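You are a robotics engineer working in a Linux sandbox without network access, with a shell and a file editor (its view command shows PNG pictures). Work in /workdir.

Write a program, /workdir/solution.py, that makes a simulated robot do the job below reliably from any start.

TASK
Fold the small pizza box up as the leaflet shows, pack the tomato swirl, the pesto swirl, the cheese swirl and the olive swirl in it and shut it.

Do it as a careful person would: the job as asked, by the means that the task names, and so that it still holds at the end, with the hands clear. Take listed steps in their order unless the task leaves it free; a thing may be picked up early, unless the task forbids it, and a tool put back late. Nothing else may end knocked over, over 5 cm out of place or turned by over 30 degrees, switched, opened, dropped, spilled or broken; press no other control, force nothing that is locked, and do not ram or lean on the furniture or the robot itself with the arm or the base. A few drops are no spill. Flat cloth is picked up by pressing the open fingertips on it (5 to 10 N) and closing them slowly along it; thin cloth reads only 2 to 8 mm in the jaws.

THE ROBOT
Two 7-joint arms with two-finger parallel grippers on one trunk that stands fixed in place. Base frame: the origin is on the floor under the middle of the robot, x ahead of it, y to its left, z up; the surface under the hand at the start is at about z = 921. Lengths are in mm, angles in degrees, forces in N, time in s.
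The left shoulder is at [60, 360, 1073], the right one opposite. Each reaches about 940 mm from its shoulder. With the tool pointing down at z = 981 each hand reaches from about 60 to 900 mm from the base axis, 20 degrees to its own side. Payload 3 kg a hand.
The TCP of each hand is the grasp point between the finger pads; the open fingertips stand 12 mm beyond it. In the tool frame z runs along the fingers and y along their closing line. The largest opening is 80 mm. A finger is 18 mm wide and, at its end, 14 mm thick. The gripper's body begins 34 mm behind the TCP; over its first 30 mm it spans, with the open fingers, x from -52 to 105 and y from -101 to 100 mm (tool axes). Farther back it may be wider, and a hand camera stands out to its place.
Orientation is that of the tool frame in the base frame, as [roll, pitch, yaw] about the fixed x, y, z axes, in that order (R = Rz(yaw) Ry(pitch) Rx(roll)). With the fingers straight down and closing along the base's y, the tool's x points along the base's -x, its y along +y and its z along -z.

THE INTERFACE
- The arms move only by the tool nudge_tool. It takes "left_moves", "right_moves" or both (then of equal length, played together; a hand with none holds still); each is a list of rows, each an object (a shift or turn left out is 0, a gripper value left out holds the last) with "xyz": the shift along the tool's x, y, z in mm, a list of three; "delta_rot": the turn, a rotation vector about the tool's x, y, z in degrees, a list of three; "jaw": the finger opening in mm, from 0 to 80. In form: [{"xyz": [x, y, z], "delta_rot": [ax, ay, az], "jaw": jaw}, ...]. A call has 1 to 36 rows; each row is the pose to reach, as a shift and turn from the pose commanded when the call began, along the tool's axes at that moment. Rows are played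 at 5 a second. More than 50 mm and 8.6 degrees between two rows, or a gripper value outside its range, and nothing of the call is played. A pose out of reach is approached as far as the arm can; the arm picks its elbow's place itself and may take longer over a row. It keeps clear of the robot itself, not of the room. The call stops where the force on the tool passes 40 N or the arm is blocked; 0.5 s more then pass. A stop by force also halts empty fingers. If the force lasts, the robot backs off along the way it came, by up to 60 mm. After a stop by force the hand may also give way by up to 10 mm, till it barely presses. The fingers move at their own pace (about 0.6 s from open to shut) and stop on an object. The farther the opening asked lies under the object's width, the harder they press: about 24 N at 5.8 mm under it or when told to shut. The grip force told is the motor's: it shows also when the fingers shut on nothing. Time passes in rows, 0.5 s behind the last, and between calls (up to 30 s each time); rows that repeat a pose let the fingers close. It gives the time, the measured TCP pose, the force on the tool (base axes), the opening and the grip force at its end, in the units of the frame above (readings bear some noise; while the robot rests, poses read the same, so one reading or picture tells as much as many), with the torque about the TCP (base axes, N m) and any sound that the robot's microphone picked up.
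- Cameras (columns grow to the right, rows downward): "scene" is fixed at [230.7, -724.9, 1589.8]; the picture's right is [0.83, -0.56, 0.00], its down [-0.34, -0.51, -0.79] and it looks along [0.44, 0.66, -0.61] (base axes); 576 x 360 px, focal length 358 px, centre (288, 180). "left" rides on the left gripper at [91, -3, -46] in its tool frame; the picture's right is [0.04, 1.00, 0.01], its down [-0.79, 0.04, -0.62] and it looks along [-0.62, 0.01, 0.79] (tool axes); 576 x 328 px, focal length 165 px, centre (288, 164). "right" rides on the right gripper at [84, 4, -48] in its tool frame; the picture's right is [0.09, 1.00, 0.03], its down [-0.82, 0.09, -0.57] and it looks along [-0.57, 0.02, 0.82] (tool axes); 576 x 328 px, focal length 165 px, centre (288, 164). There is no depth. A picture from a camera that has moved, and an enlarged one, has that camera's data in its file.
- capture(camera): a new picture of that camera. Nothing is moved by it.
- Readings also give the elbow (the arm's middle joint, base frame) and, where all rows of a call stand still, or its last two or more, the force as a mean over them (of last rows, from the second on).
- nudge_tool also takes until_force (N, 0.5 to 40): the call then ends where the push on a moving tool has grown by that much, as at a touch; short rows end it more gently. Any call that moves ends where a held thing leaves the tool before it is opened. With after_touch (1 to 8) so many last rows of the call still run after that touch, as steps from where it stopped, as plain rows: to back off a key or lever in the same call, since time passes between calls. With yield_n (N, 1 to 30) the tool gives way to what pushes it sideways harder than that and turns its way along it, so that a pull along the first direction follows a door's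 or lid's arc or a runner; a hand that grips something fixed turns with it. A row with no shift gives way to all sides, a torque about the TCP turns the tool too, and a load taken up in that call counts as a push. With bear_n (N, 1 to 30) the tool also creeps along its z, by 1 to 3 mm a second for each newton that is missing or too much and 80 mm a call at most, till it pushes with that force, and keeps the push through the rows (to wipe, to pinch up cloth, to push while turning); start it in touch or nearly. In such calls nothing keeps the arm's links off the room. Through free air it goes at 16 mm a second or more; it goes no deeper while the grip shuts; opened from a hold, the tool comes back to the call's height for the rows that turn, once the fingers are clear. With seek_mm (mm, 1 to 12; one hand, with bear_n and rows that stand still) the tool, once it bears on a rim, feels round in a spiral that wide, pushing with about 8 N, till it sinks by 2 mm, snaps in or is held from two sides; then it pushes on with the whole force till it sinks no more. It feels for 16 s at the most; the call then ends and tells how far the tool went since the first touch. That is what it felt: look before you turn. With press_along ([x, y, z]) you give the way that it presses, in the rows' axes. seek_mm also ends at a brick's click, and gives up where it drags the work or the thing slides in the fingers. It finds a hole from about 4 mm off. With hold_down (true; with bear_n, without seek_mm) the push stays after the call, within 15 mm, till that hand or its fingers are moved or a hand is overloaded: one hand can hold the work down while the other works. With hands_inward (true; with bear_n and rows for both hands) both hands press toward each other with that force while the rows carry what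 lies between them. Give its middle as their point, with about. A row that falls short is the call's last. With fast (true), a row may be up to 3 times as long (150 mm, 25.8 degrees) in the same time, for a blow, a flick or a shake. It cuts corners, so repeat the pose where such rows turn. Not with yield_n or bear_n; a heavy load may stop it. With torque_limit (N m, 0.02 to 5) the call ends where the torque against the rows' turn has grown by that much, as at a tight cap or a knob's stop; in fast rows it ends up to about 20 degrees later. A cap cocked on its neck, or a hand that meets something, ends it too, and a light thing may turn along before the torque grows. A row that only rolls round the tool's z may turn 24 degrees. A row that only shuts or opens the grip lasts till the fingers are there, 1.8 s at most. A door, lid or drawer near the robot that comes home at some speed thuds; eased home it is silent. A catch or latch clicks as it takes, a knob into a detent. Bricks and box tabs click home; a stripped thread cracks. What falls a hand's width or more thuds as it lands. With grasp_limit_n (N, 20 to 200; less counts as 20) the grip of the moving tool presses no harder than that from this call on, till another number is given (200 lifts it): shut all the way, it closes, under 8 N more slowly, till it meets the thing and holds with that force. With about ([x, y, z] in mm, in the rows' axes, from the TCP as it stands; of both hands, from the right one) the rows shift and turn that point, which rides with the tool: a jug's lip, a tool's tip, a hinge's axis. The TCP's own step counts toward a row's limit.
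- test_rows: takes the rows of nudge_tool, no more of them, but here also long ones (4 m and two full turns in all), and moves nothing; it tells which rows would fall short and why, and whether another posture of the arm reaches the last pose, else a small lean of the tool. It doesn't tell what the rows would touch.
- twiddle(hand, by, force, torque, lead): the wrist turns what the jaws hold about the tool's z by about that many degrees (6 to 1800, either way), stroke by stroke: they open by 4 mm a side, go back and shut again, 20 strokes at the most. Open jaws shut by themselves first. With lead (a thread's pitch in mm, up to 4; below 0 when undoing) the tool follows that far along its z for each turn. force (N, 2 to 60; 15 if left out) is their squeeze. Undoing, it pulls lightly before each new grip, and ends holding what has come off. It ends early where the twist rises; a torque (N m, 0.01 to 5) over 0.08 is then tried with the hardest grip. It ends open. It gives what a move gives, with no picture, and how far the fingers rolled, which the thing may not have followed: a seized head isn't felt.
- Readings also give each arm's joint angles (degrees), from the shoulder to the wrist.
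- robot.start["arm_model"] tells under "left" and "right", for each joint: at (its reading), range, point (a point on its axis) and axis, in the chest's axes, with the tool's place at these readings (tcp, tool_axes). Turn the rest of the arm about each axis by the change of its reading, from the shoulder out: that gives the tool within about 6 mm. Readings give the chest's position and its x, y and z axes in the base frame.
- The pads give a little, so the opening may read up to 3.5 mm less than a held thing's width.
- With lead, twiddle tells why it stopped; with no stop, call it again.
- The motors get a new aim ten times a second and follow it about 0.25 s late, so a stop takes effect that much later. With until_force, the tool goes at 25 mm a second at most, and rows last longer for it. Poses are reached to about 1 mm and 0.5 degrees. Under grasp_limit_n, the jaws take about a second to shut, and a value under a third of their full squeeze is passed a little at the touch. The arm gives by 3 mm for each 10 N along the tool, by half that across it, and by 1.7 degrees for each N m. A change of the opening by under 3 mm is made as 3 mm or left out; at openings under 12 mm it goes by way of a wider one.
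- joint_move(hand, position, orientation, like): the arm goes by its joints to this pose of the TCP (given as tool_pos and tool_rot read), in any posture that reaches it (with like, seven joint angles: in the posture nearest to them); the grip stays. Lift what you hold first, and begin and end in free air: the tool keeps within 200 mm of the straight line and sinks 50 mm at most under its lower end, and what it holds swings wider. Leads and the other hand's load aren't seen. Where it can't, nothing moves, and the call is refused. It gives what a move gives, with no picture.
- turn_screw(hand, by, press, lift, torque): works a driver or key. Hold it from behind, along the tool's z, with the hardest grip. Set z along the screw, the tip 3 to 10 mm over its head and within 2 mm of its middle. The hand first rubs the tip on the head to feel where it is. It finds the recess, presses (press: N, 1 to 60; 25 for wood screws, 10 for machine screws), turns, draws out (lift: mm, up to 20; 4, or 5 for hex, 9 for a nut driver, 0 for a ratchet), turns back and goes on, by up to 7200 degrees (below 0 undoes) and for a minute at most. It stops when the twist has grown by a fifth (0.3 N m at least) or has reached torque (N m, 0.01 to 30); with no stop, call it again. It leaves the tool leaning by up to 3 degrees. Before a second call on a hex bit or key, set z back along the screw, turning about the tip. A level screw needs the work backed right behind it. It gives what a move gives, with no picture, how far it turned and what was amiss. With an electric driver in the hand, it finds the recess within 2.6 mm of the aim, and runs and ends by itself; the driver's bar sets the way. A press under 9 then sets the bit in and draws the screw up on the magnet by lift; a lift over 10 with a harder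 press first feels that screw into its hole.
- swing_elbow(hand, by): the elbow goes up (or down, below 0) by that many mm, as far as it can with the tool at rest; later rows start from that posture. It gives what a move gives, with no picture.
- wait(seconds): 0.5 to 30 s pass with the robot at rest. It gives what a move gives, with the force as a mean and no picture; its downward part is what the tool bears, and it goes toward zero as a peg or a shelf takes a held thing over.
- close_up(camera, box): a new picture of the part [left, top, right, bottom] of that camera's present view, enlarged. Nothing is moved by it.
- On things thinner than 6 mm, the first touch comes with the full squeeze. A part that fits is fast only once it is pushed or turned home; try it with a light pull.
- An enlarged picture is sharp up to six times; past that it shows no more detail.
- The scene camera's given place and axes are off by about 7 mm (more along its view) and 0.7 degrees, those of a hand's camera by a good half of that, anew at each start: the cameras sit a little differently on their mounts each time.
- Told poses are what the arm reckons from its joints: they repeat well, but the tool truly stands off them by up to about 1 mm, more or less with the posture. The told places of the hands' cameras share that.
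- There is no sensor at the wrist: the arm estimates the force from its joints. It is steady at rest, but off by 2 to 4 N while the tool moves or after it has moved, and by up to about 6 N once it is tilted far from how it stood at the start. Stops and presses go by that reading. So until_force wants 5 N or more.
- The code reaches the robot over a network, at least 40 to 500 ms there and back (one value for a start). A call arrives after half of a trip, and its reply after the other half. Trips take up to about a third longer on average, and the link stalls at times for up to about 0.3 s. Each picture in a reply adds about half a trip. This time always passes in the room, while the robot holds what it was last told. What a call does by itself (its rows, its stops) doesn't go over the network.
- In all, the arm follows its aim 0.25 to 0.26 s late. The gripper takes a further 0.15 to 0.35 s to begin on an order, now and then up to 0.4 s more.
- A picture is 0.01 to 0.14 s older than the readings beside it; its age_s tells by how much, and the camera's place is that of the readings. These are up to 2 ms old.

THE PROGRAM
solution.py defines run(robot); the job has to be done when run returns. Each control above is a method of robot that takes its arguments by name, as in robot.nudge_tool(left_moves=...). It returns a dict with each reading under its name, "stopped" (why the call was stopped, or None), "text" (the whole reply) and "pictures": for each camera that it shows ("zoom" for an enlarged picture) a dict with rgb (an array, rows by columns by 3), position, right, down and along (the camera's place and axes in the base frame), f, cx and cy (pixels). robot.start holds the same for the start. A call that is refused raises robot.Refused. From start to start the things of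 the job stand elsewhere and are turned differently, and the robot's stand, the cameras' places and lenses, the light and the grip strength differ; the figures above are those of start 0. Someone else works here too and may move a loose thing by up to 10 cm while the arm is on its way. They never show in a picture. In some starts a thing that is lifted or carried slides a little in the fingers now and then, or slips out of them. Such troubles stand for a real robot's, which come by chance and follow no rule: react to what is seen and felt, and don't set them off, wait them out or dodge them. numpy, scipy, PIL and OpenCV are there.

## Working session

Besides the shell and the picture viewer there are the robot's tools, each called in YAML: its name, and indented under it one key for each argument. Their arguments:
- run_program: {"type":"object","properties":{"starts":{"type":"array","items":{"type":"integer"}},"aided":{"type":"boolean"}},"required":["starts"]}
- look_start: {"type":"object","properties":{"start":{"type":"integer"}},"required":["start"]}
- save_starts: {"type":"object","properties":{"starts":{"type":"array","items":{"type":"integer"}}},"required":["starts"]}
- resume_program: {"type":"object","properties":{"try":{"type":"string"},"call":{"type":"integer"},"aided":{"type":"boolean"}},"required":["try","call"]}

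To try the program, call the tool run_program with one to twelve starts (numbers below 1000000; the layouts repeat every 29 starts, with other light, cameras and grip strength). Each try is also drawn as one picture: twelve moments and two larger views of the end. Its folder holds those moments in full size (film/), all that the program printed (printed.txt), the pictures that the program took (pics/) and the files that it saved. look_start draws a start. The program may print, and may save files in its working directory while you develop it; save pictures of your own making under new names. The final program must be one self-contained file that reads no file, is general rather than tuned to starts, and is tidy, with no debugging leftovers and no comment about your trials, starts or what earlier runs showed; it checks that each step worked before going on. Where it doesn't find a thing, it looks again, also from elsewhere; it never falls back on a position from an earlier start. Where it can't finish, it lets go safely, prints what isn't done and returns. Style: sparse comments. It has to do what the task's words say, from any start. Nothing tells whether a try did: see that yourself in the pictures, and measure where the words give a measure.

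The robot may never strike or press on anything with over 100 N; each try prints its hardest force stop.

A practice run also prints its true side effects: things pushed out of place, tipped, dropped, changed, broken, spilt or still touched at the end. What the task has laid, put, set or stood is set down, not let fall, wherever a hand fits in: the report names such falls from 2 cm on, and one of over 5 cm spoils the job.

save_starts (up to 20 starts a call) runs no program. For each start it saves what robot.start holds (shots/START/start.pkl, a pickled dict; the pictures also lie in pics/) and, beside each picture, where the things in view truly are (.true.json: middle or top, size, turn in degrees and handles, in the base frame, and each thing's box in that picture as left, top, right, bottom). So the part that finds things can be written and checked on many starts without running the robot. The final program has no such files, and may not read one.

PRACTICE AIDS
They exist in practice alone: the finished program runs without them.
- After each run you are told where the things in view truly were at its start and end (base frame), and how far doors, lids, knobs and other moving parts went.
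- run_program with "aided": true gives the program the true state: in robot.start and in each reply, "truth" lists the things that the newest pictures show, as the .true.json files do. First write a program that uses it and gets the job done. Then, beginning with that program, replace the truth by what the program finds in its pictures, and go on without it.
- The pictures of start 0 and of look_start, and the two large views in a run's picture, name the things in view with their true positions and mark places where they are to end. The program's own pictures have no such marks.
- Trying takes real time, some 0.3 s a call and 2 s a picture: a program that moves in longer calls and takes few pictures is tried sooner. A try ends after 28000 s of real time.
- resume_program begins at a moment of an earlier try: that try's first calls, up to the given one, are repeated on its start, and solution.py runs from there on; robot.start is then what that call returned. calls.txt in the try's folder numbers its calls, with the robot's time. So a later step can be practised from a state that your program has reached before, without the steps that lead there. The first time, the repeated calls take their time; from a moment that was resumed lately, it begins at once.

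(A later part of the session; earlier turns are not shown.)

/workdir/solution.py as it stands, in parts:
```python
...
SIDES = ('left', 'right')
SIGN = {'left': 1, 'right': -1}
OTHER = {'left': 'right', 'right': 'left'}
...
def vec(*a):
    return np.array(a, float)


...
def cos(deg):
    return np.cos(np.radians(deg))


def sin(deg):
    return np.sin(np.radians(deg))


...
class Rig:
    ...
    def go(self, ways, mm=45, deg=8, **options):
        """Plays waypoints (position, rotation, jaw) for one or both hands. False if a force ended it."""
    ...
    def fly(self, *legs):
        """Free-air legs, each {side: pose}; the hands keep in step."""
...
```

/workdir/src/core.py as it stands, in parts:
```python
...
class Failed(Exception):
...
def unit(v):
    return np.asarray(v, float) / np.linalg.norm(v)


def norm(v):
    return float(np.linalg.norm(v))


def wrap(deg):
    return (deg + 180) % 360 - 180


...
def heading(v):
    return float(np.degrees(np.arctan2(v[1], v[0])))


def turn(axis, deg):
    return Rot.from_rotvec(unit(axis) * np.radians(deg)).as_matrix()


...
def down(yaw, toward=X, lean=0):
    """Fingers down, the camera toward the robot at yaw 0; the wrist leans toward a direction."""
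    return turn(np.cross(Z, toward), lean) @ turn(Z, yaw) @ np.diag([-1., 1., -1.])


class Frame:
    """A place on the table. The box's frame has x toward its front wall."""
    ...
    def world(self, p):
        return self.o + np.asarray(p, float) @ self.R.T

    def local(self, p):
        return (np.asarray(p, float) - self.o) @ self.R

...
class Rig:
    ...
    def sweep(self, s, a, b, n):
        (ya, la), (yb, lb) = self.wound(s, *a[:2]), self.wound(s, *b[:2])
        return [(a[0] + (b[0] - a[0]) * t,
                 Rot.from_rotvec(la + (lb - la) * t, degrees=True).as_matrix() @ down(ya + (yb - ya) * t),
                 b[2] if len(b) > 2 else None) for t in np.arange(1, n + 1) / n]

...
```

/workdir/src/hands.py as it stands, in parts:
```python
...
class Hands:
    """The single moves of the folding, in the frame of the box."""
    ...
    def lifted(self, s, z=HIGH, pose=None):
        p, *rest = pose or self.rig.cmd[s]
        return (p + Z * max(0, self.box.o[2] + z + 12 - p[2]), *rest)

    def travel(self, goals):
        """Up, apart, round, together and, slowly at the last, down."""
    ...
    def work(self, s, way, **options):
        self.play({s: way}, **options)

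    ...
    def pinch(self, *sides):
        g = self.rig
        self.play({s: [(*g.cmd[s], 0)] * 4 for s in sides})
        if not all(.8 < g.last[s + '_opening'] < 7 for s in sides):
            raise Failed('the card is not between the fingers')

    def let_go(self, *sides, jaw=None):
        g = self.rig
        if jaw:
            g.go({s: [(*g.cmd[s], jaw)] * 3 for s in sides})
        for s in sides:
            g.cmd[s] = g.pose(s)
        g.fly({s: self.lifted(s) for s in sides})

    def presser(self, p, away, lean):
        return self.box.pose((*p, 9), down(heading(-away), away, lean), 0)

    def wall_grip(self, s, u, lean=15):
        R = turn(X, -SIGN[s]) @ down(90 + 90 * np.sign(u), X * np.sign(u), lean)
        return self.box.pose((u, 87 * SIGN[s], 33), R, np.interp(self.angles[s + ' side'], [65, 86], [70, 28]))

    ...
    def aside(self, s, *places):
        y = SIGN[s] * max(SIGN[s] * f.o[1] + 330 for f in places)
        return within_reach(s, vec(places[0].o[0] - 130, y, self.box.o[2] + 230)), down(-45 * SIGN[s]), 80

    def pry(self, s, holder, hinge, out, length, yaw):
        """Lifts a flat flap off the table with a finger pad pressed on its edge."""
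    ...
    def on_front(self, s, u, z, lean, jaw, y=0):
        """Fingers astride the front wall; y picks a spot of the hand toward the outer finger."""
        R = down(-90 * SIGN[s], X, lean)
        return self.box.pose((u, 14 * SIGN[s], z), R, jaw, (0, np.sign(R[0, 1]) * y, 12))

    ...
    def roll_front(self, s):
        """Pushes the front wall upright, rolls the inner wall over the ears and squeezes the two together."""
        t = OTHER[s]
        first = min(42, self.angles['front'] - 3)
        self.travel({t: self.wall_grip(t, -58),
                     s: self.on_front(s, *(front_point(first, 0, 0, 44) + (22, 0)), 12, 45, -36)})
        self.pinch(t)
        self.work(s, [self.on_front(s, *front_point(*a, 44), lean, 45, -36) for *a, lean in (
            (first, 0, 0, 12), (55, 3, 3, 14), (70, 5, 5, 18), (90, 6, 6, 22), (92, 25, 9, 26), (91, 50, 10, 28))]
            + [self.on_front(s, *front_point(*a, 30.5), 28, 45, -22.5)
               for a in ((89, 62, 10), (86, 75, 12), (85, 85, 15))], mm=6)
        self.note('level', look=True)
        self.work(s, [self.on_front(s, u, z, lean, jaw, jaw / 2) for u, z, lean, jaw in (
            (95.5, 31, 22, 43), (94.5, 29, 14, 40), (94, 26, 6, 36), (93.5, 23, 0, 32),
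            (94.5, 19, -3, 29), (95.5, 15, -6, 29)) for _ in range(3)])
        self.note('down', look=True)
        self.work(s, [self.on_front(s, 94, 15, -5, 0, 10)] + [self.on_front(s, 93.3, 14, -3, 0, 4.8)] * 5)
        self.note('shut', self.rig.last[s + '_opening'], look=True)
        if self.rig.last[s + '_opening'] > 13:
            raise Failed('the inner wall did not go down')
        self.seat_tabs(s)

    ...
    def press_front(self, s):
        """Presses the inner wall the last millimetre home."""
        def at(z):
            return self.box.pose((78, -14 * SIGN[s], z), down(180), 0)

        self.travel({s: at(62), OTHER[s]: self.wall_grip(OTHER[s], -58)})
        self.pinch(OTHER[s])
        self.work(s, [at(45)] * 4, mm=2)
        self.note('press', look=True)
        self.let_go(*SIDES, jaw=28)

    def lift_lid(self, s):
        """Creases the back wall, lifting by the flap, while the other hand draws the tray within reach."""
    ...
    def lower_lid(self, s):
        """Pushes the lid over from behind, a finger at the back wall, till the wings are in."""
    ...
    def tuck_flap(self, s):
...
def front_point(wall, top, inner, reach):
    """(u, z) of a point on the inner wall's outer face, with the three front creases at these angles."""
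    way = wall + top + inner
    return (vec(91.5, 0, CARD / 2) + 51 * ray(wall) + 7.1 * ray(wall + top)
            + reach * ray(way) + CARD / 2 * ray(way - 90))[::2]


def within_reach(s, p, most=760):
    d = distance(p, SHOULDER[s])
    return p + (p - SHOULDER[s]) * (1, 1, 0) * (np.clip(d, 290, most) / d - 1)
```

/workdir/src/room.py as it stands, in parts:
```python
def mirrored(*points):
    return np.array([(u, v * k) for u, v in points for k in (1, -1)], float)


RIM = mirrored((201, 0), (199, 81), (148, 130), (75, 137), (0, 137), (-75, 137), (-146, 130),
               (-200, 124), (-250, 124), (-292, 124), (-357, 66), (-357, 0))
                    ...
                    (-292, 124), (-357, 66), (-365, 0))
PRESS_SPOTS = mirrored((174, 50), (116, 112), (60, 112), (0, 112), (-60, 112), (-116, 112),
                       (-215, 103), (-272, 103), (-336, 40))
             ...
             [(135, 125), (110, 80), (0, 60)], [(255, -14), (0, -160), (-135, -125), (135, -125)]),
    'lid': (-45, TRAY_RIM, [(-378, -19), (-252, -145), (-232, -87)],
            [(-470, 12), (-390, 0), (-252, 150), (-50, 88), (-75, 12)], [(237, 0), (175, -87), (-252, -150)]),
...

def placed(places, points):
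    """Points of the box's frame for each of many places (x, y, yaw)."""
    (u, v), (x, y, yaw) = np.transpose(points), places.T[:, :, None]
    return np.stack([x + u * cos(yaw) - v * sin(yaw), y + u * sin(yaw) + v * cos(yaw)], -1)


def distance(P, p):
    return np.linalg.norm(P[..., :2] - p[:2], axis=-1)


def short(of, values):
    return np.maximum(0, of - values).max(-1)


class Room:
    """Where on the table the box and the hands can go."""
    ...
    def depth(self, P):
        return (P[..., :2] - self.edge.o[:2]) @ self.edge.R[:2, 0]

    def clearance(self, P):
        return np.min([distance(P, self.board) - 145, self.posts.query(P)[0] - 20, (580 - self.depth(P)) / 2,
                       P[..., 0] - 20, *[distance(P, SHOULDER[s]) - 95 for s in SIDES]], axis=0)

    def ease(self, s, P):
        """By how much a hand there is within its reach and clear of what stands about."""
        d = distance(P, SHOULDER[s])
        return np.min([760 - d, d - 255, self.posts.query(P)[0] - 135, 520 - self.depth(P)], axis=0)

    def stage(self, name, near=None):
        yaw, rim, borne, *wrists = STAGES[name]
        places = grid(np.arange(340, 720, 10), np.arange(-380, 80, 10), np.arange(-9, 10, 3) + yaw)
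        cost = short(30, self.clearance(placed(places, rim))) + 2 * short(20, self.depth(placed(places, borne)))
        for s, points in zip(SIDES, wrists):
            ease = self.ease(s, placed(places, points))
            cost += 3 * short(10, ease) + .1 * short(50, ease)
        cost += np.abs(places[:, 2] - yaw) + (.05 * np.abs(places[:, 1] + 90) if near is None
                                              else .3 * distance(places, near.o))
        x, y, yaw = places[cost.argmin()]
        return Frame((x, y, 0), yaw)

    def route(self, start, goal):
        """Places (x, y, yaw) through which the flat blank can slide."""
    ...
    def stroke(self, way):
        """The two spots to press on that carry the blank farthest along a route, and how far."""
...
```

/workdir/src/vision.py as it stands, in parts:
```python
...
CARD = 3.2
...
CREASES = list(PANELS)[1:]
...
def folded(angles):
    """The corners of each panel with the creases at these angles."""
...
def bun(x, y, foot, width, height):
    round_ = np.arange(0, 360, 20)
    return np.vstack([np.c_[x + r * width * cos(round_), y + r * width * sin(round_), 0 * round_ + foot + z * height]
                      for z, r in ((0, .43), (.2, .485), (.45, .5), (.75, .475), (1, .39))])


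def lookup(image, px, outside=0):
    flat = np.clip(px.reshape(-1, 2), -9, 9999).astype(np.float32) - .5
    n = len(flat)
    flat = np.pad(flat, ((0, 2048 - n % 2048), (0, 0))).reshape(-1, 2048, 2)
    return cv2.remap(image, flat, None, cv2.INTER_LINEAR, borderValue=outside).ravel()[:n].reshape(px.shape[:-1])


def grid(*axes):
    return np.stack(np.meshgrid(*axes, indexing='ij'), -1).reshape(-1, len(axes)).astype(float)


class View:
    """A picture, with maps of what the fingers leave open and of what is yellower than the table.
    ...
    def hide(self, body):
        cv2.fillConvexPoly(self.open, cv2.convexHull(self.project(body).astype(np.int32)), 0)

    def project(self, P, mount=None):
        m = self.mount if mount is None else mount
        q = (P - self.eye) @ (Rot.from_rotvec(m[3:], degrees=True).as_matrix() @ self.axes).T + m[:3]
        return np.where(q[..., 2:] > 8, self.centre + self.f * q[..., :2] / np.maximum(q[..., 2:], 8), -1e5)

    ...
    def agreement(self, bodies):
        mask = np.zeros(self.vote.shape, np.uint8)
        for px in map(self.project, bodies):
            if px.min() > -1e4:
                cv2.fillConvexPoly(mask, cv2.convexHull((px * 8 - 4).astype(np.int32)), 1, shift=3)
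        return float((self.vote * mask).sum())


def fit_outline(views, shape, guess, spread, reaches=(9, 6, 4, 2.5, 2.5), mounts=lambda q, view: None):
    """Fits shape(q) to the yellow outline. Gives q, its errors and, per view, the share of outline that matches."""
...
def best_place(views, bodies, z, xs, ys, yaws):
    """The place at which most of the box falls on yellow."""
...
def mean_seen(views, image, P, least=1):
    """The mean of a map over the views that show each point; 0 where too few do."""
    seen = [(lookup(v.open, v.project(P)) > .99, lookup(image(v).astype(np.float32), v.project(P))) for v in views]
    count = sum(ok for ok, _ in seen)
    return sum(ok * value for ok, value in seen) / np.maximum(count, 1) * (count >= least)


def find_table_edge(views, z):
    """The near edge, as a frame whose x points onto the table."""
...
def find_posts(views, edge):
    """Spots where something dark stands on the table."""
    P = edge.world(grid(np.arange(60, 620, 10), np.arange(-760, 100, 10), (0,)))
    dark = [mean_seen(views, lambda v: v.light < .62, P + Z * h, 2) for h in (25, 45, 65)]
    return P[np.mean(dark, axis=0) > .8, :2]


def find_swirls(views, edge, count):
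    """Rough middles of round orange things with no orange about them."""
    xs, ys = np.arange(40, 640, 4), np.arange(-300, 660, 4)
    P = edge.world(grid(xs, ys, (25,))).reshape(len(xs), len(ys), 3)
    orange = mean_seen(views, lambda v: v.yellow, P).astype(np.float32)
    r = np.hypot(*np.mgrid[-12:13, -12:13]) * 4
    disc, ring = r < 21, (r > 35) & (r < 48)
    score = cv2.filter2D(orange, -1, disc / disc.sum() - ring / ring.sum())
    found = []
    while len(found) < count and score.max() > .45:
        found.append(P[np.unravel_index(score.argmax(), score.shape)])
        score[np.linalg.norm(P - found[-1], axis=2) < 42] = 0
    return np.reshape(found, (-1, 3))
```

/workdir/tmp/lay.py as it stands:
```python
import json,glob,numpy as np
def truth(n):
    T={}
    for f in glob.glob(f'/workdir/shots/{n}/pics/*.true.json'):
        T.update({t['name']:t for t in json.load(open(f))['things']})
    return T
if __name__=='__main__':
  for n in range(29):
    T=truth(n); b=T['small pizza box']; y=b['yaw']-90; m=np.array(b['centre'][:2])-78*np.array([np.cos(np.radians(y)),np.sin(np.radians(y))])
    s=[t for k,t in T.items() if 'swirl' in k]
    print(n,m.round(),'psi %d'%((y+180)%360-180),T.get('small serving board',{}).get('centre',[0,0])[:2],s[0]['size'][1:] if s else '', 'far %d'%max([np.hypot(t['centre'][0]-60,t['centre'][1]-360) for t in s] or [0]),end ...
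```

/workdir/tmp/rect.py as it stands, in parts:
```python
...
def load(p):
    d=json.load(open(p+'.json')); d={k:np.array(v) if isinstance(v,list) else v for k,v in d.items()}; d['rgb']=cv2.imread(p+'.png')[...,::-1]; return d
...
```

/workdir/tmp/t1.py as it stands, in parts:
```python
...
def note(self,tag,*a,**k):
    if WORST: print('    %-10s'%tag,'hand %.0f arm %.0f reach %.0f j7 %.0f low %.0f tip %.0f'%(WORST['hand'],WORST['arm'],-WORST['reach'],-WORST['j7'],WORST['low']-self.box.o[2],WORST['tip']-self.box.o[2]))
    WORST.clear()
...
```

```bash
cd /workdir && python3 - <<'E'
s=open('src/hands.py').read()
a=s.index("        first = min(42, self.angles['front'] - 3)"); b=s.index("        self.note('level', look=True)")
s=s[:a]+"""        if self.angles['top'] + self.angles['inner'] < 60:
            first = min(42, self.angles['front'] - 3)
            way = [self.on_front(s, *(front_point(first, 0, 0, 44) + (22, 0)), 12, 45, -36)]
            way += [self.on_front(s, *front_point(*a, 44), lean, 45, -36) for *a, lean in (
                (first, 0, 0, 12), (55, 3, 3, 14), (70, 5, 5, 18), (90, 6, 6, 22), (92, 25, 9, 26), (91, 50, 10, 28))]
            way += [self.on_front(s, *front_point(*a, 30.5), 28, 45, -22.5)
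                    for a in ((89, 62, 10), (86, 75, 12), (85, 85, 15))]
        else:
            way = [self.on_front(s, u, z, 28, jaw, jaw / 2)
                   for u, z, jaw in ((140, 32, 80), (97, 38, 80), *[(97, 38, 45)] * 4)]
        self.travel({t: self.wall_grip(t, -58), s: way[0]})
        self.pinch(t)
        self.work(s, way, mm=6)
"""+s[b:]
open('src/hands.py','w').write(s)
s=open('src/vision.py').read()
s=s.replace("v.light < .62, P + Z * h, 2) for h in (25, 45, 65)]\n    return P[np.mean(dark, axis=0) > .8, :2]","v.light < .68, P + Z * h, 2) for h in (25, 45, 65)]\n    return P[np.mean(dark, axis=0) > .7, :2]")
s=s.replace("xs, ys = np.arange(40, 640, 4), np.arange(-300, 660, 4)","xs, ys = np.arange(0, 580, 4), np.arange(-500, 660, 4)")
open('src/vision.py','w').write(s)
E
cat > src/job.py <<'E'


class Job(Hands):
    """Looks, decides on the next move and checks what it did."""

    def __init__(self, robot):
        super().__init__(robot)
        self.mounts = dict.fromkeys((*SIDES, 'scene'), np.zeros(6))
        self.card_tint = dict.fromkeys(self.mounts, .3)
        self.room = None
        self.focus = -78
        self.doubt = 8
        self.kept = []

    def snap(self, camera):
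        picture = self.robot.capture(camera=camera)['pictures'][camera]
        hand = (*self.rig.pose(camera), self.rig.last[camera + '_opening']) if camera in SIDES else None
        return picture, camera, hand

    def view(self, shot, pastry=False):
        picture, camera, hand = shot
        return View(picture, self.box.o[2], camera, hand, self.mounts[camera], pastry * self.card_tint[camera])

    def fit_box(self, views, place, moved=(), search=0):
        """The match, place and crease angles that best explain the views, from a guess."""
        def bodies(q):
            return [Frame(q[:3], q[3]).world(b) for b in folded(q[4:])]

        angles = list(self.angles.values())
        for span in (search, search / 5) if search else ():
            steps = np.linspace(-span, span, 15)
            place = best_place(views, folded(angles), place.o[2], place.o[0] + steps, place.o[1] + steps,
                               place.yaw + steps / 3)
        spread = [12, 12, self.doubt, 5] + [12 if c in moved else 2 * (a > 8) for c, a in self.angles.items()]
        q, _, match = fit_outline(views, bodies, [*place.o, place.yaw, *angles], spread)
        for i in map(CREASES.index, moved):
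            trials = np.tile(q, (35, 1))
            trials[:, 4 + i] = np.arange(0, 140, 4)
            q = max(trials, key=lambda t: sum(v.agreement(bodies(t)) for v in views) - abs(t[4 + i] - angles[i]))
        if moved:
            q, _, match = fit_outline(views, bodies, q, spread, (5, 3, 2.5))
        return match.mean(), Frame(q[:3], wrap(q[3])), dict(zip(CREASES, q[4:]))

    def survey(self, moved=()):
        """Finds the box, and at first the rest of the scene, from high above the table."""
        for shift in (0, 70, -70):
            shots = []
            for left, right, yaw, lean in (((420, 230), (420, -230), 0, 25), ((550, 200), (510, -300), -30, 5)):
                self.travel({s: (vec(x, y + shift, 1250), down(a, X, lean), 80)
                             for s, (x, y), a in (('left', left, 0), ('right', right, yaw))})
                shots += [self.snap(s) for s in SIDES]
            views = [self.view(shot) for shot in shots + [self.snap('scene')]]
            if not self.room:
                edge = find_table_edge(views[:4], self.box.o[2])
                swirls = find_swirls([self.view(shot, True) for shot in shots], edge, 4)
                if len(swirls) < 4 or distance(swirls, swirls.mean(0)).max() > 190:
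                    continue
                self.room = Room(edge, find_posts(views[:4], edge), swirls.mean(0))
            place = best_place(views, folded(self.angles.values()), self.box.o[2],
                               np.arange(300, 900, 25), np.arange(-500, 250, 25), np.arange(0, 360, 10))
            match, *found = max((self.fit_box(views, p, moved, 35)
                                 for p in (place, Frame(place.world((-156, 0, 0)), place.yaw + 180))),
                                key=lambda f: f[0])
            self.note('survey', match, self.room.edge.o, self.room.board, self.room.posts.n, self.room.posts.maxes)
            if match > .35:
                self.box, self.angles = found
                return
        raise Failed('the box or the swirls are not to be seen')

    def viewpoints(self):
        line = turn(Z, np.clip(wrap(2 * self.box.yaw) / 2, -45, 20)) @ Y
        middle = self.box.world((self.focus, 0, 190))
        for s in SIDES:
            p = middle + 115 * SIGN[s] * line
            middle += within_reach(s, p, 735) - p
        return {s: (middle + 88 * k * line, down(heading(-k * line), k * line, 8), 80) for s, k in SIGN.items()}

    def look(self, *moved):
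        """Measures the box anew, above all the creases named."""
        for _ in range(4):
            aimed = self.box
            self.travel(self.viewpoints())
            views = [self.view(self.snap(s)) for s in SIDES]
            found = self.fit_box(views, aimed, moved)
            for search in (35, 150):
                if found[0] < .72:
                    found = max(found, self.fit_box(views, aimed, moved, search), key=lambda f: f[0])
            self.seen(found, moved)
            if found[0] < (.4 if self.doubt else .55):
                self.survey(moved)
                continue
            _, self.box, self.angles = found
            if distance(aimed.o, self.box.o) < 60:
                return
        raise Failed('the box cannot be measured')

    def attempt(self, move, *args, expect=None):
        """Makes a move, gets the hands free if it goes wrong, and looks at what came of it."""
        try:
            move(*args)
            worked = True
        except Failed as trouble:
            print('A move failed:', trouble)
            self.note('failed', look=True)
            self.get_clear()
            worked = False
        self.angles.update(expect or {})
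        self.look(*expect or ())
        return worked

    def get_clear(self):
        g = self.rig
        g.carrying = False
        for _ in range(3):
            g.cmd = {s: g.pose(s) for s in SIDES}
            jaws = {s: max(g.last[s + '_opening'], 64) if g.last[s + '_opening'] > .8 else None for s in SIDES}
            if g.go({s: [(*g.cmd[s], jaws[s])] * 5 + [self.lifted(s)] for s in SIDES}, mm=20):
                break

    def feel_height(self, *sides):
        g, b, heights = self.rig, self.box, []
        for s in sides:
            spots = b.world(grid((-230, -115, 0), (0,), (CARD,)))
            p = spots[np.minimum(self.room.ease(s, spots[:, :2]), self.room.depth(spots) - 60).argmax()]
            reach = 6 + 4 * self.doubt
            self.travel({s: (p + Z * (12 + reach), down(0), 0), OTHER[s]: self.aside(OTHER[s], Frame(p, 0))})
            if g.go({s: [(p + Z * (12 - reach), down(0))]}, mm=2.5, until_force=7):
                raise Failed('the table is not where it was seen')
            heights.append(g.spot(s)[2] - CARD)
            self.let_go(s)
        self.note('height', heights)
        b.o[2] = np.mean(heights)

    def calibrate(self):
        """Finds how the hands' cameras sit by viewing the flat blank from all round."""
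        b, shots = self.box, []
        for s in SIDES:
            p = within_reach(s, b.world((-60, 0, 0)), 660)
            for i, (swing, z, lean) in enumerate(((90, 152, 0), (0, 230, 10), (-90, 152, -5), (-175, 220, 0))):
                yaw = heading(p - SHOULDER[s]) + swing * SIGN[s]
                pose = p + Z * z, down(yaw, turn(Z, yaw) @ X, lean), 80
                (self.rig.fly if i else self.travel)({s: pose, OTHER[s]: self.aside(OTHER[s], Frame(p + 50 * Y * -SIGN[s], 0))})
                shots.append(self.snap(s))
        views = [self.view(shot) for shot in shots]
        flat, part = folded(self.angles.values()), {'left': slice(3, 9), 'right': slice(9, 15)}
        q, _, match = fit_outline(views, lambda q: [Frame((*q[:2], b.o[2]), q[2]).world(body) for body in flat],
                                  [*b.o[:2], b.yaw] + [0] * 12, [10, 10, 3] + [3, 3, 5, .4, .4, .4] * 2,
                                  mounts=lambda q, view: q[part[view.side]])
        self.note('calibrated', q, match * 100)
        if match.min() > .55:
            self.mounts.update({s: q[part[s]] for s in SIDES})
            self.doubt = 0
            card = b.world(grid(range(-80, 81, 20), range(-80, 81, 20), (CARD,)))
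            for s in SIDES:
                self.card_tint[s] = np.median(mean_seen([v for v in views if v.side == s], lambda v: v.tint, card))

    def off(self, goal):
        return distance(self.box.o, goal.o) + 3 * abs(wrap(self.box.yaw - goal.yaw))

    def lay_out(self):
        """Slides the blank to where both hands can work on it."""
        self.survey()
        for _ in range(3):
            before = self.box
            self.feel_height('right')
            self.doubt = .01
            self.look()
            if self.off(before) < 40:
                break
        goal = self.room.stage('tray')
        for _ in range(14):
            if self.off(goal) > 18:
                way = self.room.route(self.box, goal)
                spots, count = self.room.stroke(way)
                self.note('stroke', goal.o, goal.yaw, spots.ravel(), way[max(count - 1, 0)], len(way))
                if count > 1:
                    self.attempt(self.slide, way[1:count], dict(zip(SIDES, spots)))
                else:
                    step = 90 * unit(goal.world((-78, 0, 0))[:2] - self.box.world((-78, 0, 0))[:2])
                    self.attempt(self.slide, [way[0] + (*step, 0)], {'right': vec(-60, 0)})
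            elif self.doubt:
                self.feel_height(*SIDES)
                self.attempt(self.calibrate)
            else:
                self.focus = -20
                return
        raise Failed('the blank would not go to its place')

    def bring(self, goal):
        for _ in range(3):
            if self.off(goal) > 18:
                self.attempt(self.carry, 'left', goal)

    def crease(self, name, target, limit, fold, pry=None):
        """Folds past the target, by as much as the card has been springing back, until the crease rests there."""
        over = 0
        for _ in range(6):
            now = self.angles[name]
            if now > target - 5 or (over == limit and now > target - 20):
                return
            if pry and now < 9:
                self.attempt(self.pry, *pry(), expect={name: 17})
                continue
            over = min(limit, max(target / np.median(self.kept or .62), over + 6 * (now > target - 20)))
            if self.attempt(*fold(), now, over, expect={name: over * np.median(self.kept or .6)}):
                self.kept += [self.angles[name] / over] * int(.42 < self.angles[name] / over < .85)
        if self.angles[name] < target - 10:
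            raise Failed('the %s will not stay folded' % name)

    def raise_flaps(self, flaps):
        """Each flap: its crease, target, limit, and what gives the arguments of its folding and its prying."""
        for name, *_, pry in flaps:
            for _ in range(3):
                if self.angles[name] < 9:
                    self.attempt(self.pry, *pry(), expect={name: 17})
        for flap in flaps:
            self.crease(*flap)

    def fold_sides(self):
        def side(s, k):
            hinge, out = vec(0, 86.5 * k, 0), Y * k
            return (s + ' side', 83, 142,
                    lambda: (self.fold_over, s, self.presser((0, -40 * k), -out, 8), hinge, out, 42),
                    lambda: (s, self.presser((0, -43 * k), -out, 18 if self.angles[OTHER[s] + ' side'] < 40 else 10),
                             hinge, out, 51, 0))

        self.raise_flaps([side(s, k) for s, k in SIGN.items()])

    def fold_ears(self):
        for end, name, target, limit in ((1, ' front ear', 83, 155), (-1, ' back ear', 97, 170)):
            for s in SIDES:
                self.crease(s + name, target, limit, lambda: (self.push_ear, s, end))

    def fold_front(self):
        self.rig.clicks = 0
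        for _ in range(6):
            if self.angles['front'] < 28:
                self.attempt(self.lift_front, 'right', expect={'front': 47})
                continue
            self.attempt(self.roll_front, 'right', expect={
                'front': 90, 'top': 80, 'inner': 100, 'left side': 89, 'right side': 89,
                'left front ear': 90, 'right front ear': 90})
            if self.rig.clicks and self.angles['front'] > 80:
                self.attempt(self.press_front, 'right')
                return
        raise Failed('the tabs did not click home')

    def fold_lid(self):
        def wing(s, k):
            out = Y * k
            return (s + ' wing', 97, 172,
                    lambda: (self.fold_over, s, self.presser((-195, -42 * k), -out, 8), vec(-262, 82.2 * k, 0), out, 34),
                    lambda: (s, self.presser((-215, -42 * k), -out, 18 if self.angles[OTHER[s] + ' wing'] < 40 else 10),
                             vec(-252, 82.2 * k, 0), out, 42.3, -15 * k))

        flap = ('flap', 72, 150,
                lambda: (self.fold_over, 'left', self.presser((-190, 0), X, 8), vec(-315.8, 0, 0), -X, 34),
                lambda: ('left', self.presser((-185, 18), X, 18), vec(-315.8, -19, 0), -X, 41.7, -105))
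        self.focus = -190
        self.bring(self.room.stage('lid'))
        self.raise_flaps([flap] + [wing(s, k) for s, k in SIGN.items()])

    def fit_swirl(self, views, guess):
        """(x, y, foot, width, height) of a swirl, and each view's match."""
        q, _, match = fit_outline(views, lambda q: [bun(*q)], guess, [8, 8, 6, 4, 1.5])
        return q, match

    def see_swirls(self, spot):
        z, views = self.box.o[2], []
        yaw = heading(spot - SHOULDER['left'])
        for k in (1, -1):
            p = within_reach('left', vec(*spot[:2], z + 165) + turn(Z, yaw) @ vec(10, 35 * k, 0), 735)
            self.travel({'left': (p, down(yaw - 15 * k), 80), 'right': self.aside('right', self.box, Frame(p, 0))})
            views.append(self.view(self.snap('left'), True))
        fits = [self.fit_swirl(views, (*p[:2], z + 9, 53, 25.5)) for p in find_swirls(views, self.room.edge, 6)]
        self.note('swirls', *[np.r_[q, m * 100] for q, m in fits])
        return [(q, views) for q, match in fits
                if match.mean() > .45 and 40 < q[3] < 66 and q[2] < z + 24 and distance(q, spot) < 230]

    def grasp_for(self, swirl, others):
        """The turn of the hand that leaves the fingers the most room."""
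        p, width = vec(*swirl[:2], swirl[2] + 9), swirl[3]
        back = unit((SHOULDER['left'] - p) * (1, 1, 0))
        lean = np.clip((distance(p, SHOULDER['left']) - 765) / 3.6, 0, 25)
        card = np.vstack([np.linspace(b, np.roll(b, 1, axis=0), 20).reshape(-1, 3)
                          for b in folded(self.angles.values())])
        things = np.vstack([self.box.world(card[card[:, 2] > 20])] + [bun(*q) for q in others])

        def room(yaw):
            near = np.abs((things - p) @ turn(Z, yaw))[:, :2] - (0, width / 2 + 13)
            return min(12, np.linalg.norm(np.maximum(np.abs(near) - (9, 7), 0), axis=1).min())

        turned = max(range(-85, 86, 5), key=lambda a: room(heading(-back) + a) - abs(a) * (1 + lean / 4) / 40)
        return p, down(heading(-back) + turned, back, lean), lean

    def holds(self, view, body):
        return lookup(view.yellow, view.project(body * .7 + body.mean(0) * .3)).mean() > .7

    def transfer(self, swirl, views, others, spot):
        """Takes a swirl with a light squeeze and sets it down at a spot of the tray."""
        g, s = self.rig, 'left'
        p, R, _ = self.grasp_for(swirl, others)
        self.travel({s: (p + Z * 80, R, 80)})
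        swirl, match = self.fit_swirl(views + [self.view(self.snap(s), True)], swirl)
        self.note('hover', swirl, match * 100)
        if match[-1] < .4:
            return
        p, R, lean = self.grasp_for(swirl, others)
        p, width = p - 12 * R[:, 2], swirl[3]
        g.fly({s: (p + Z * 45, R, width + 11)})
        self.work(s, [(p, R)], mm=8)
        self.work(s, [(p, R, width - 6)] * 6)
        self.note('grip', g.last[s + '_opening'], g.last[s + '_gripper_force'])
        in_hand = (bun(*swirl) - p) @ R

        def at(z):
            return self.box.pose((*spot, z), down(45))

        g.fly({s: self.lifted(s, 80)})
        for _ in range(3):
            self.work(s, g.sweep(s, g.cmd[s], at(80), 20), mm=25)
            shot, aimed = self.snap(s), self.box
            body = g.pose(s)[0] + in_hand @ g.pose(s)[1].T
            if not self.holds(self.view(shot, True), body):
                print('A swirl has left the fingers.')
                return
            views = [self.view(shot), self.view(self.snap('right'))]
            views[0].hide(body * 1.2 - body.mean(0) * .2)
            found = self.fit_box(views, aimed)
            if found[0] < .5:
                found = max(found, self.fit_box(views, aimed, search=150), key=lambda f: f[0])
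            self.seen(found, ())
            if found[0] > .5:
                self.box = found[1]
            if self.off(aimed) < 12:
                break
        floor = CARD + 10 + width / 2 * sin(lean)
        g.carrying = True
        g.go({s: [at(70), at(floor + 3), at(floor)]}, mm=8)
        g.carrying = False
        self.note('set', look=True)
        self.work(s, [(*g.cmd[s], width + 5)] * 5 + [self.lifted(s, 60)], mm=12)

    def pack(self):
        places = [self.room.board]
        self.bring(self.room.stage('pack', self.box))
        for _ in range(12):
            swirls = []
            for place in places:
                if len(swirls) < 4:
                    for q, views in self.see_swirls(place):
                        swirls += [(q, views)] * all(distance(q, known) > 30 for known, _ in swirls)
            half = max([q[3] for q, _ in swirls], default=54) / 2
            free, loose = list(mirrored((half + 4, half + 4), (-half - 4, half + 4))), []
            for q, views in swirls:
                at = self.box.local(q[:3])[:2]
                if np.abs(at).min() > half - 4 and np.abs(at).max() < 76 - half:
                    free = [spot for spot in free if (spot * at).min() < 0]
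                else:
                    loose.append((q, views))
            if not free:
                return
            if loose:
                q, views = min(loose, key=lambda item: distance(item[0], self.box.o))
                others = [other for other, _ in swirls if other is not q]
                spot = max(free, key=lambda spot: distance(self.box.world((*spot, 0)), self.room.board))
                try:
                    self.transfer(q, views, others, spot)
                except Failed as trouble:
                    print('A move failed:', trouble)
                    self.get_clear()
            between = (self.box.o + self.room.board) / 2
            places = [self.box.o, self.room.board, between, between - 200 * X, self.room.board + 150 * Y]
        raise Failed('not all four swirls are in the box')

    def swing_lid(self):
        self.lift_lid('left')
        self.lower_lid('left')
        self.tuck_flap('left')

    def shut(self):
        self.look()
        self.bring(self.room.stage('lid'))
        self.focus = 0
        self.attempt(self.swing_lid, expect={'back': 89, 'lid': 91, 'flap': 90})
        if self.angles['back'] + self.angles['lid'] < 172:
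            raise Failed('the lid stands open')


def run(robot):
    job = Job(robot)
    steps = [('laying out the blank', job.lay_out), ('the sides', job.fold_sides), ('the ears', job.fold_ears),
             ('the front wall', job.fold_front), ('the wings and flap', job.fold_lid),
             ('packing the swirls', job.pack), ('shutting the lid', job.shut)]
    for i, (_, step) in enumerate(steps):
        try:
            step()
        except (Failed, robot.Refused) as trouble:
            job.get_clear()
            print('Stopped: %s. Not done: %s.' % (trouble, ', '.join(name for name, _ in steps[i:])))
            return
    print('The box is folded, packed and shut.')
E
cat > tmp/f2.py <<'E'
import pickle,sys,time; sys.path.insert(0,'/workdir/tmp')
from lay import truth
for f in ['core','vision','room','hands','job','clash']: exec(open(f'/workdir/src/{f}.py').read())
np.set_printoptions(precision=0,suppress=True,linewidth=200)
class Fake:
    fake=1
    def __init__(self):
        self.start=pickle.load(open('/workdir/shots/26/start.pkl','rb')); self.r=dict(self.start); self.t=0
        self.P={s:(vec(*self.r[s+'_tool_pos']),Rot.from_euler('xyz',self.r[s+'_tool_rot'],degrees=True).as_matrix()) for s in SIDES}
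    def wait(self,seconds): self.t+=seconds; return self.r
    def nudge_tool(self,**k):
        for s in SIDES:
            self.r[s+'_opening']=3
            if s+'_moves' in k:
                m=k[s+'_moves']; p,R=self.P[s]; n=len(m)
                WORST['near']=min(WORST.get('near',999),*[distance(p+R@r['xyz'],SHOULDER[s]) for r in m])
                self.P[s]=(p+R@m[-1]['xyz'],R@Rot.from_rotvec(m[-1]['delta_rot'],degrees=True).as_matrix())
                self.r[s+'_tool_pos']=self.P[s][0]; self.r[s+'_tool_rot']=Rot.from_matrix(self.P[s][1]).as_euler('xyz',degrees=True)
        self.t+=n*.2+.8; self.r['text']=''
        return self.r
Hands.note=lambda *a,**k:None
LOG=[]
def fake_attempt(self,move,*args,expect=None):
    WORST.clear(); t=self.robot.t; move(*args); self.angles.update(expect or {}); self.travel(self.viewpoints())
    LOG.append((move.__name__+' '+(list(expect)[0] if expect else ''),dict(WORST),self.robot.t-t))
    if move.__name__=='roll_front': self.rig.clicks=2
Job.attempt=fake_attempt; Job.look=lambda self:None
def whole(room,verbose=0):
    j=Job(Fake()); j.room=room; j.kept=[.6]; g=room.stage('tray'); j.box=Frame((*g.o[:2],921),g.yaw); j.focus=-20; j.travel(j.viewpoints()); LOG.clear()
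    j.fold_sides(); j.fold_ears(); j.fold_front(); j.fold_lid(); j.shut()
    for n,w,t in LOG:
        bad=[k+' %.0f'%abs(w[k]) *1 if k in('reach','j7') else k+' %.0f'%w[k] for k,lim in dict(hand=8,arm=30,reach=-705,j7=-158,near=252).items() if w[k]<lim or verbose]
        if bad: print('   ',n,*bad,'t %.0f'%t if verbose else '')
def room_of(n):
    T=truth(n); st=pickle.load(open(f'/workdir/shots/{n}/start.pkl','rb')); z=T['small pizza box']['foot_top_z'][0]
    E=find_table_edge([View(st['pictures']['scene'],z)],z); S=np.array([t['centre'] for k,t in T.items() if 'swirl' in k])
    tw=T.get('pop-up socket tower',{}).get('centre') or E.world((420,E.local(S.mean(0))[1]-730,0))
    b=T['small pizza box']
    return Room(E,np.array([vec(*tw[:2])+42*vec(cos(a),sin(a)) for a in range(0,360,30)]),S.mean(0)),Frame(b['centre'],wrap(b['yaw']-90))
E
cat > tmp/t3.py <<'E'
exec(open('/workdir/tmp/f2.py').read())
for n in range(29):
    r,b=room_of(n); S=r.stage('tray'); L=r.stage('lid'); P=r.stage('pack',L)
    f=lambda F:np.r_[F.o[:2],F.yaw]
    print(n,'edge',r.edge.o[0],r.edge.yaw,'S',f(S),'%.0f'%r.clearance(placed(f(S)[None],RIM)).min(),'L',f(L),'%.0f'%r.clearance(placed(f(L)[None],TRAY_RIM)).min(),'%.0f'%r.depth(placed(f(L)[None],STAGES['lid'][2])).min(),'P',f(P)-f(L))
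whole(room_of(26)[0],1)
E
python3 tmp/t3.py
```

```text
0 edge 312.0 -4.5 S [460. -20. -36.] 95 L [630. -30. -48.] 36 32 P [0. 0. 3.]
1 edge 240.0 -5.25 S [430. -90. -36.] 82 L [ 570. -160.  -51.] 54 64 P [-10.  10.   6.]
2 edge 256.0 -4.5 S [430. -90. -36.] 82 L [ 580. -160.  -48.] 58 48 P [-20.  10.   3.]
3 edge 360.0 6.75 S [510. -20. -36.] 108 L [650. -50. -51.] 12 25 P [-10.   0.   6.]
4 edge 360.0 -5.25 S [500. -60. -36.] 34 L [ 640. -160.  -51.] 12 14 P [-60.  30.   6.]
5 edge 312.0 4.5 S [460.   0. -36.] 83 L [610.  20. -51.] 29 36 P [0. 0. 6.]
6 edge 192.0 2.25 S [430. -90. -36.] 64 L [ 550. -160.  -36.] 51 43 P [-20.   0.  -9.]
7 edge 272.0 3.75 S [420. -10. -36.] 58 L [610.   0. -51.] -27 73 P [-10.   0.  12.]
8 edge 352.0 5.25 S [500. -10. -36.] 107 L [640. -40. -48.] 12 16 P [-10.   0.   3.]
9 edge 248.0 -6.0 S [430. -90. -36.] 63 L [ 550. -190.  -48.] 66 27 P [-10.  20.   3.]
10 edge 232.0 2.25 S [410. -70. -36.] 62 L [590. -70. -54.] -57 94 P [-20. -10.  15.]
11 edge 336.0 -1.5 S [480. -50. -36.] 112 L [640. -90. -48.] 73 28 P [-20.  10.   3.]
12 edge 204.0 6.75 S [380. -20. -36.] 32 L [590. -10. -54.] -85 133 P [-30. -20.  18.]
13 edge 232.0 5.25 S [420. -80. -36.] 72 L [600. -80. -51.] -44 99 P [-20. -10.  12.]
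14 edge 248.0 6.0 S [430.  40. -36.] 38 L [610.  40. -51.] -44 105 P [  0. -10.  15.]
15 edge 260.0 -1.5 S [420. -80. -36.] 72 L [580. -90. -54.] -19 54 P [-10.   0.   9.]
16 edge 280.0 0.0 S [430. -90. -36.] 82 L [ 590. -180.  -45.] 63 29 P [-30.  30.   0.]
17 edge 324.0 -9.0 S [460. -70. -36.] 39 L [ 620. -170.  -48.] -18 13 P [-60.  20.   3.]
18 edge 212.0 -6.75 S [430. -70. -36.] 71 L [570.  70. -54.] -37 70 P [-40. -40.   9.]
19 edge 236.0 0.75 S [ 410. -130.  -36.] 27 L [ 540. -250.  -45.] 32 21 P [-40.  50.   0.]
20 edge 252.0 -4.5 S [ 410. -140.  -39.] -6 L [ 540. -270.  -48.] -1 21 P [-60.  60.   3.]
21 edge 264.0 -7.5 S [440. -90. -36.] 90 L [590. -90. -54.] 21 56 P [0. 0. 9.]
22 edge 264.0 -3.75 S [430. -90. -36.] 31 L [ 570. -200.  -45.] 16 22 P [-50.  20.   0.]
23 edge 320.0 1.5 S [470. -60. -36.] 112 L [ 630. -110.  -45.] 60 28 P [-20.  20.   0.]
24 edge 276.0 5.25 S [430.  20. -36.] 47 L [610.  30. -51.] -61 75 P [-20. -20.  15.]
25 edge 316.0 2.25 S [470. -60. -36.] 111 L [630. -70. -48.] 38 38 P [-10.   0.   3.]
26 edge 276.0 -1.5 S [430. -90. -36.] 82 L [620. -90. -48.] 53 68 P [-10.   0.   3.]
27 edge 244.0 2.25 S [410. -60. -36.] 62 L [590. -60. -54.] -4 83 P [0. 0. 9.]
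28 edge 260.0 -0.75 S [420. -70. -36.] 72 L [590. -80. -54.] 17 64 P [0. 0. 9.]
    pry left side hand 5 arm 39 reach 519 j7 50 near 326 t 46
    pry right side hand 5 arm 39 reach 517 j7 113 near 308 t 46
    fold_over left side hand 29 arm 49 reach 520 j7 46 near 368 t 22
    fold_over right side hand 29 arm 49 reach 522 j7 39 near 309 t 22
    push_ear left front ear hand 67 arm 75 reach 639 j7 144 near 294 t 31
    push_ear right front ear hand 67 arm 85 reach 517 j7 89 near 309 t 30
    push_ear left back ear hand 64 arm 89 reach 517 j7 81 near 326 t 31
    push_ear right back ear hand 64 arm 89 reach 633 j7 140 near 286 t 32
    lift_front front hand 41 arm 62 reach 517 j7 52 near 319 t 31
    roll_front front hand 9 arm 23 reach 546 j7 52 near 315 t 45
    press_front  hand 46 arm 31 reach 517 j7 84 near 326 t 19
    carry  hand 76 arm 105 reach 579 j7 73 near 290 t 20
    pry flap hand 21 arm 39 reach 565 j7 90 near 319 t 46
    pry left wing hand 18 arm 36 reach 535 j7 80 near 448 t 45
    pry right wing hand 18 arm 36 reach 535 j7 131 near 388 t 46
    fold_over flap hand 43 arm 43 reach 549 j7 81 near 314 t 28
    fold_over left wing hand 23 arm 52 reach 535 j7 75 near 481 t 23
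    fold_over right wing hand 23 arm 52 reach 535 j7 64 near 457 t 23
    swing_lid back hand 11 arm 40 reach 700 j7 81 near 355 t 70
```

```bash
cd /workdir && python3 - <<'E'
s=open('src/room.py').read()
a=s.index("TRAY_RIM"); b=s.index("PRESS_SPOTS")
s=s[:a]+"""LID_RIM = mirrored((93, 0), *[(u, 88) for u in range(-320, 100, 59)])
WING_RIM = np.vstack([LID_RIM, mirrored((-196, 124), (-252, 130), (-292, 124), (-357, 66), (-365, 0))])
"""+s[b:]
a=s.index("    'lid': (-45"); b=s.index("\n\n\ndef placed")
s=s[:a]+"""    'wings': (-45, WING_RIM, [(-378, -19), (-252, -145)], [(-390, 0), (-252, 150), (-50, 88)], [(-252, -150)]),
    'pack': (-45, LID_RIM, mirrored((-140, 87)), mirrored((33, 33), (-33, 33)), [(0, -100)]),
    'lid': (-45, LID_RIM, [(-232, -87)], [(-470, 12), (-390, 0), (-5, 30)], [(237, 0), (175, -87), (-115, -87)])}"""+s[b:]
s=s.replace("""        cost = short(30, self.clearance(placed(places, rim))) + 2 * short(20, self.depth(placed(places, borne)))
""","""        gaps = self.clearance(placed(places, rim))
        cost = short(30, gaps) + 2 * short(0, gaps) + 3 * short(20, self.depth(placed(places, borne)))
""")
s=s.replace("""        cost += np.abs(places[:, 2] - yaw) + (.05 * np.abs(places[:, 1] + 90) if near is None
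                                              else .3 * distance(places, near.o))
""","""        cost += np.abs(places[:, 2] - yaw) + .03 * distance(places, vec(520, -90))
        if near:
            cost += .3 * distance(places, near.o) + 1.1 * np.abs(places[:, 2] - near.yaw)
""")
open('src/room.py','w').write(s)
s=open('src/job.py').read()
s=s.replace("""        self.focus = -190
        self.bring(self.room.stage('lid'))""","""        self.focus = -190
        self.bring(self.room.stage('wings'))""").replace("self.bring(self.room.stage('lid'))","self.bring(self.room.stage('lid', self.box))").replace("-out, 18 if","-out, 20 if")
open('src/job.py','w').write(s)
s=open('src/hands.py').read()
s=s.replace("self.wall_grip(t, -58)","self.wall_grip(t, -58, 22)").replace("self.wall_grip(OTHER[s], -58)","self.wall_grip(OTHER[s], -58, 22)")
open('src/hands.py','w').write(s)
E
cat > tmp/t3.py <<'E'
exec(open('/workdir/tmp/f2.py').read())
f=lambda F:np.r_[F.o[:2],F.yaw]
for n in (3,4,6,10,12,14,17,18,19,20,22,24):
    r,b=room_of(n); S=r.stage('tray'); W=r.stage('wings'); P=r.stage('pack',W); L=r.stage('lid',P)
    c=lambda F,R:'%.0f'%r.clearance(placed(f(F)[None],R)).min()
    print(n,r.edge.o[0],'S',f(S),c(S,RIM),'W',f(W),c(W,WING_RIM),'P',f(P),c(P,LID_RIM),'L',f(L),c(L,LID_RIM))
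    if n in (3,12,14,18,20): whole(r)
for n in range(29):
    r,b=room_of(n); S=r.stage('tray'); out=[]; t=time.time()
    for i in range(12):
        way=r.route(b,S); sp,c=r.stroke(way)
        if c<2: out.append('STUCK'); break
        out.append('%d(%.0f,%.0f)'%(c-1,r.clearance(placed(way[1:c],RIM)).min(),r.depth(placed(way[1:c],RIM)).min())); b=Frame((*way[c-1][:2],0),way[c-1][2])
        if c==len(way): break
    print(n,*out,end=' | ')
E
python3 tmp/t3.py
```

```text
3 360.0 S [510.  10. -36.] 84 W [660. -60. -45.] 37 P [640. -50. -45.] 81 L [640. -50. -48.] 70
    pry left side hand 8 
    pry right side hand 8 
4 360.0 S [500. -60. -36.] 34 W [ 640. -160.  -51.] 12 P [ 580. -130.  -45.] 84 L [ 610. -130.  -45.] 64
6 192.0 S [460. -70. -36.] 31 W [ 520. -160.  -45.] 41 P [ 520. -160.  -45.] 65 L [ 550. -160.  -36.] 51
10 232.0 S [470. -50. -36.] 62 W [ 560. -120.  -45.] 36 P [ 560. -120.  -45.] 65 L [580. -80. -54.] -4
12 204.0 S [490.   0. -36.] 41 W [ 560. -120.  -45.] 57 P [ 560. -120.  -45.] 57 L [590. -20. -54.] -42
    pry left side hand 8 
    pry right side hand 8 
14 248.0 S [520.  60. -36.] 51 W [ 560. -120.  -45.] 78 P [ 560. -120.  -45.] 78 L [580.  50. -54.] 1
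    pry left side hand 8 
    pry right side hand 8 
    push_ear left front ear j7 159 
    push_ear right back ear j7 158 
17 324.0 S [460. -60. -36.] 30 W [ 610. -200.  -51.] -0 P [ 560. -150.  -48.] 55 L [ 580. -160.  -48.] 48
18 212.0 S [460. -60. -36.] 57 W [ 560. -120.  -45.] 46 P [ 560. -120.  -45.] 46 L [ 580. -100.  -54.] 38
    pry left side hand 8 
    pry right side hand 8 
    roll_front front arm 26 
19 236.0 S [ 410. -130.  -36.] 27 W [ 540. -250.  -45.] 32 P [ 500. -200.  -45.] 62 L [ 500. -220.  -45.] 75
20 252.0 S [ 420. -160.  -42.] 1 W [ 530. -280.  -51.] 2 P [ 480. -210.  -51.] 35 L [ 490. -230.  -45.] 51
    pry left side hand 8 
    pry right side hand 8 
    push_ear right back ear near 244 
    roll_front front arm 21 
    pry flap arm 28 
    fold_over flap arm 29 
    swing_lid back reach 729 
22 264.0 S [430. -90. -36.] 31 W [ 570. -230.  -45.] 35 P [ 530. -170.  -45.] 64 L [ 550. -190.  -45.] 62
24 276.0 S [490.  40. -36.] 58 W [ 580. -100.  -45.] 80 P [ 580. -100.  -45.] 80 L [620.  20. -48.] -9
0 8(17,-95) 4(66,-160) | 1 8(-13,63) 6(65,-107) | 2 6(35,-122) | 3 8(13,22) 8(39,-94) 6(59,-157) | 4 8(51,-135) 2(34,-196) | 5 8(-2,-118) 3(71,-146) | 6 8(-8,37) 8(41,-30) 2(31,-56) | 7 8(-6,-54) 2(61,-78) | 8 8(33,-78) 6(54,-165) | 9 8(-43,77) 8(42,-133) | 10 8(6,-89) 1(62,-85) | 11 8(8,-60) 8(39,-177) | 12 8(3,29) 8(33,-61) 6(34,-70) | 13 8(-45,-37) 8(29,-57) 8(32,-19) 2(62,-79) | 14 8(6,-72) 6(38,-74) | 15 8(0,-105) 1(74,-120) | 16 8(-31,-62) 8(34,-64) 8(50,-101) 1(40,-148) | 17 8(-11,-109) 4(30,-204) | 18 8(5,-67) 4(41,-90) | 19 8(-12,-62) 8(37,-58) 8(42,-116) 2(27,-153) | 20 8(26,-157) 2(1,-157) | 21 8(-64,33) 8(21,-134) | 22 8(-11,-76) 8(36,-149) 1(31,-166) | 23 8(36,-142) 2(105,-175) | 24 8(-14,77) 8(35,-81) 3(53,-101) | 25 8(-10,28) 8(65,-169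) | 26 8(-26,-45) 7(39,-136) | 27 8(9,-45) 8(36,-84) 1(70,-87) | 28 6(47,-119) | 
```

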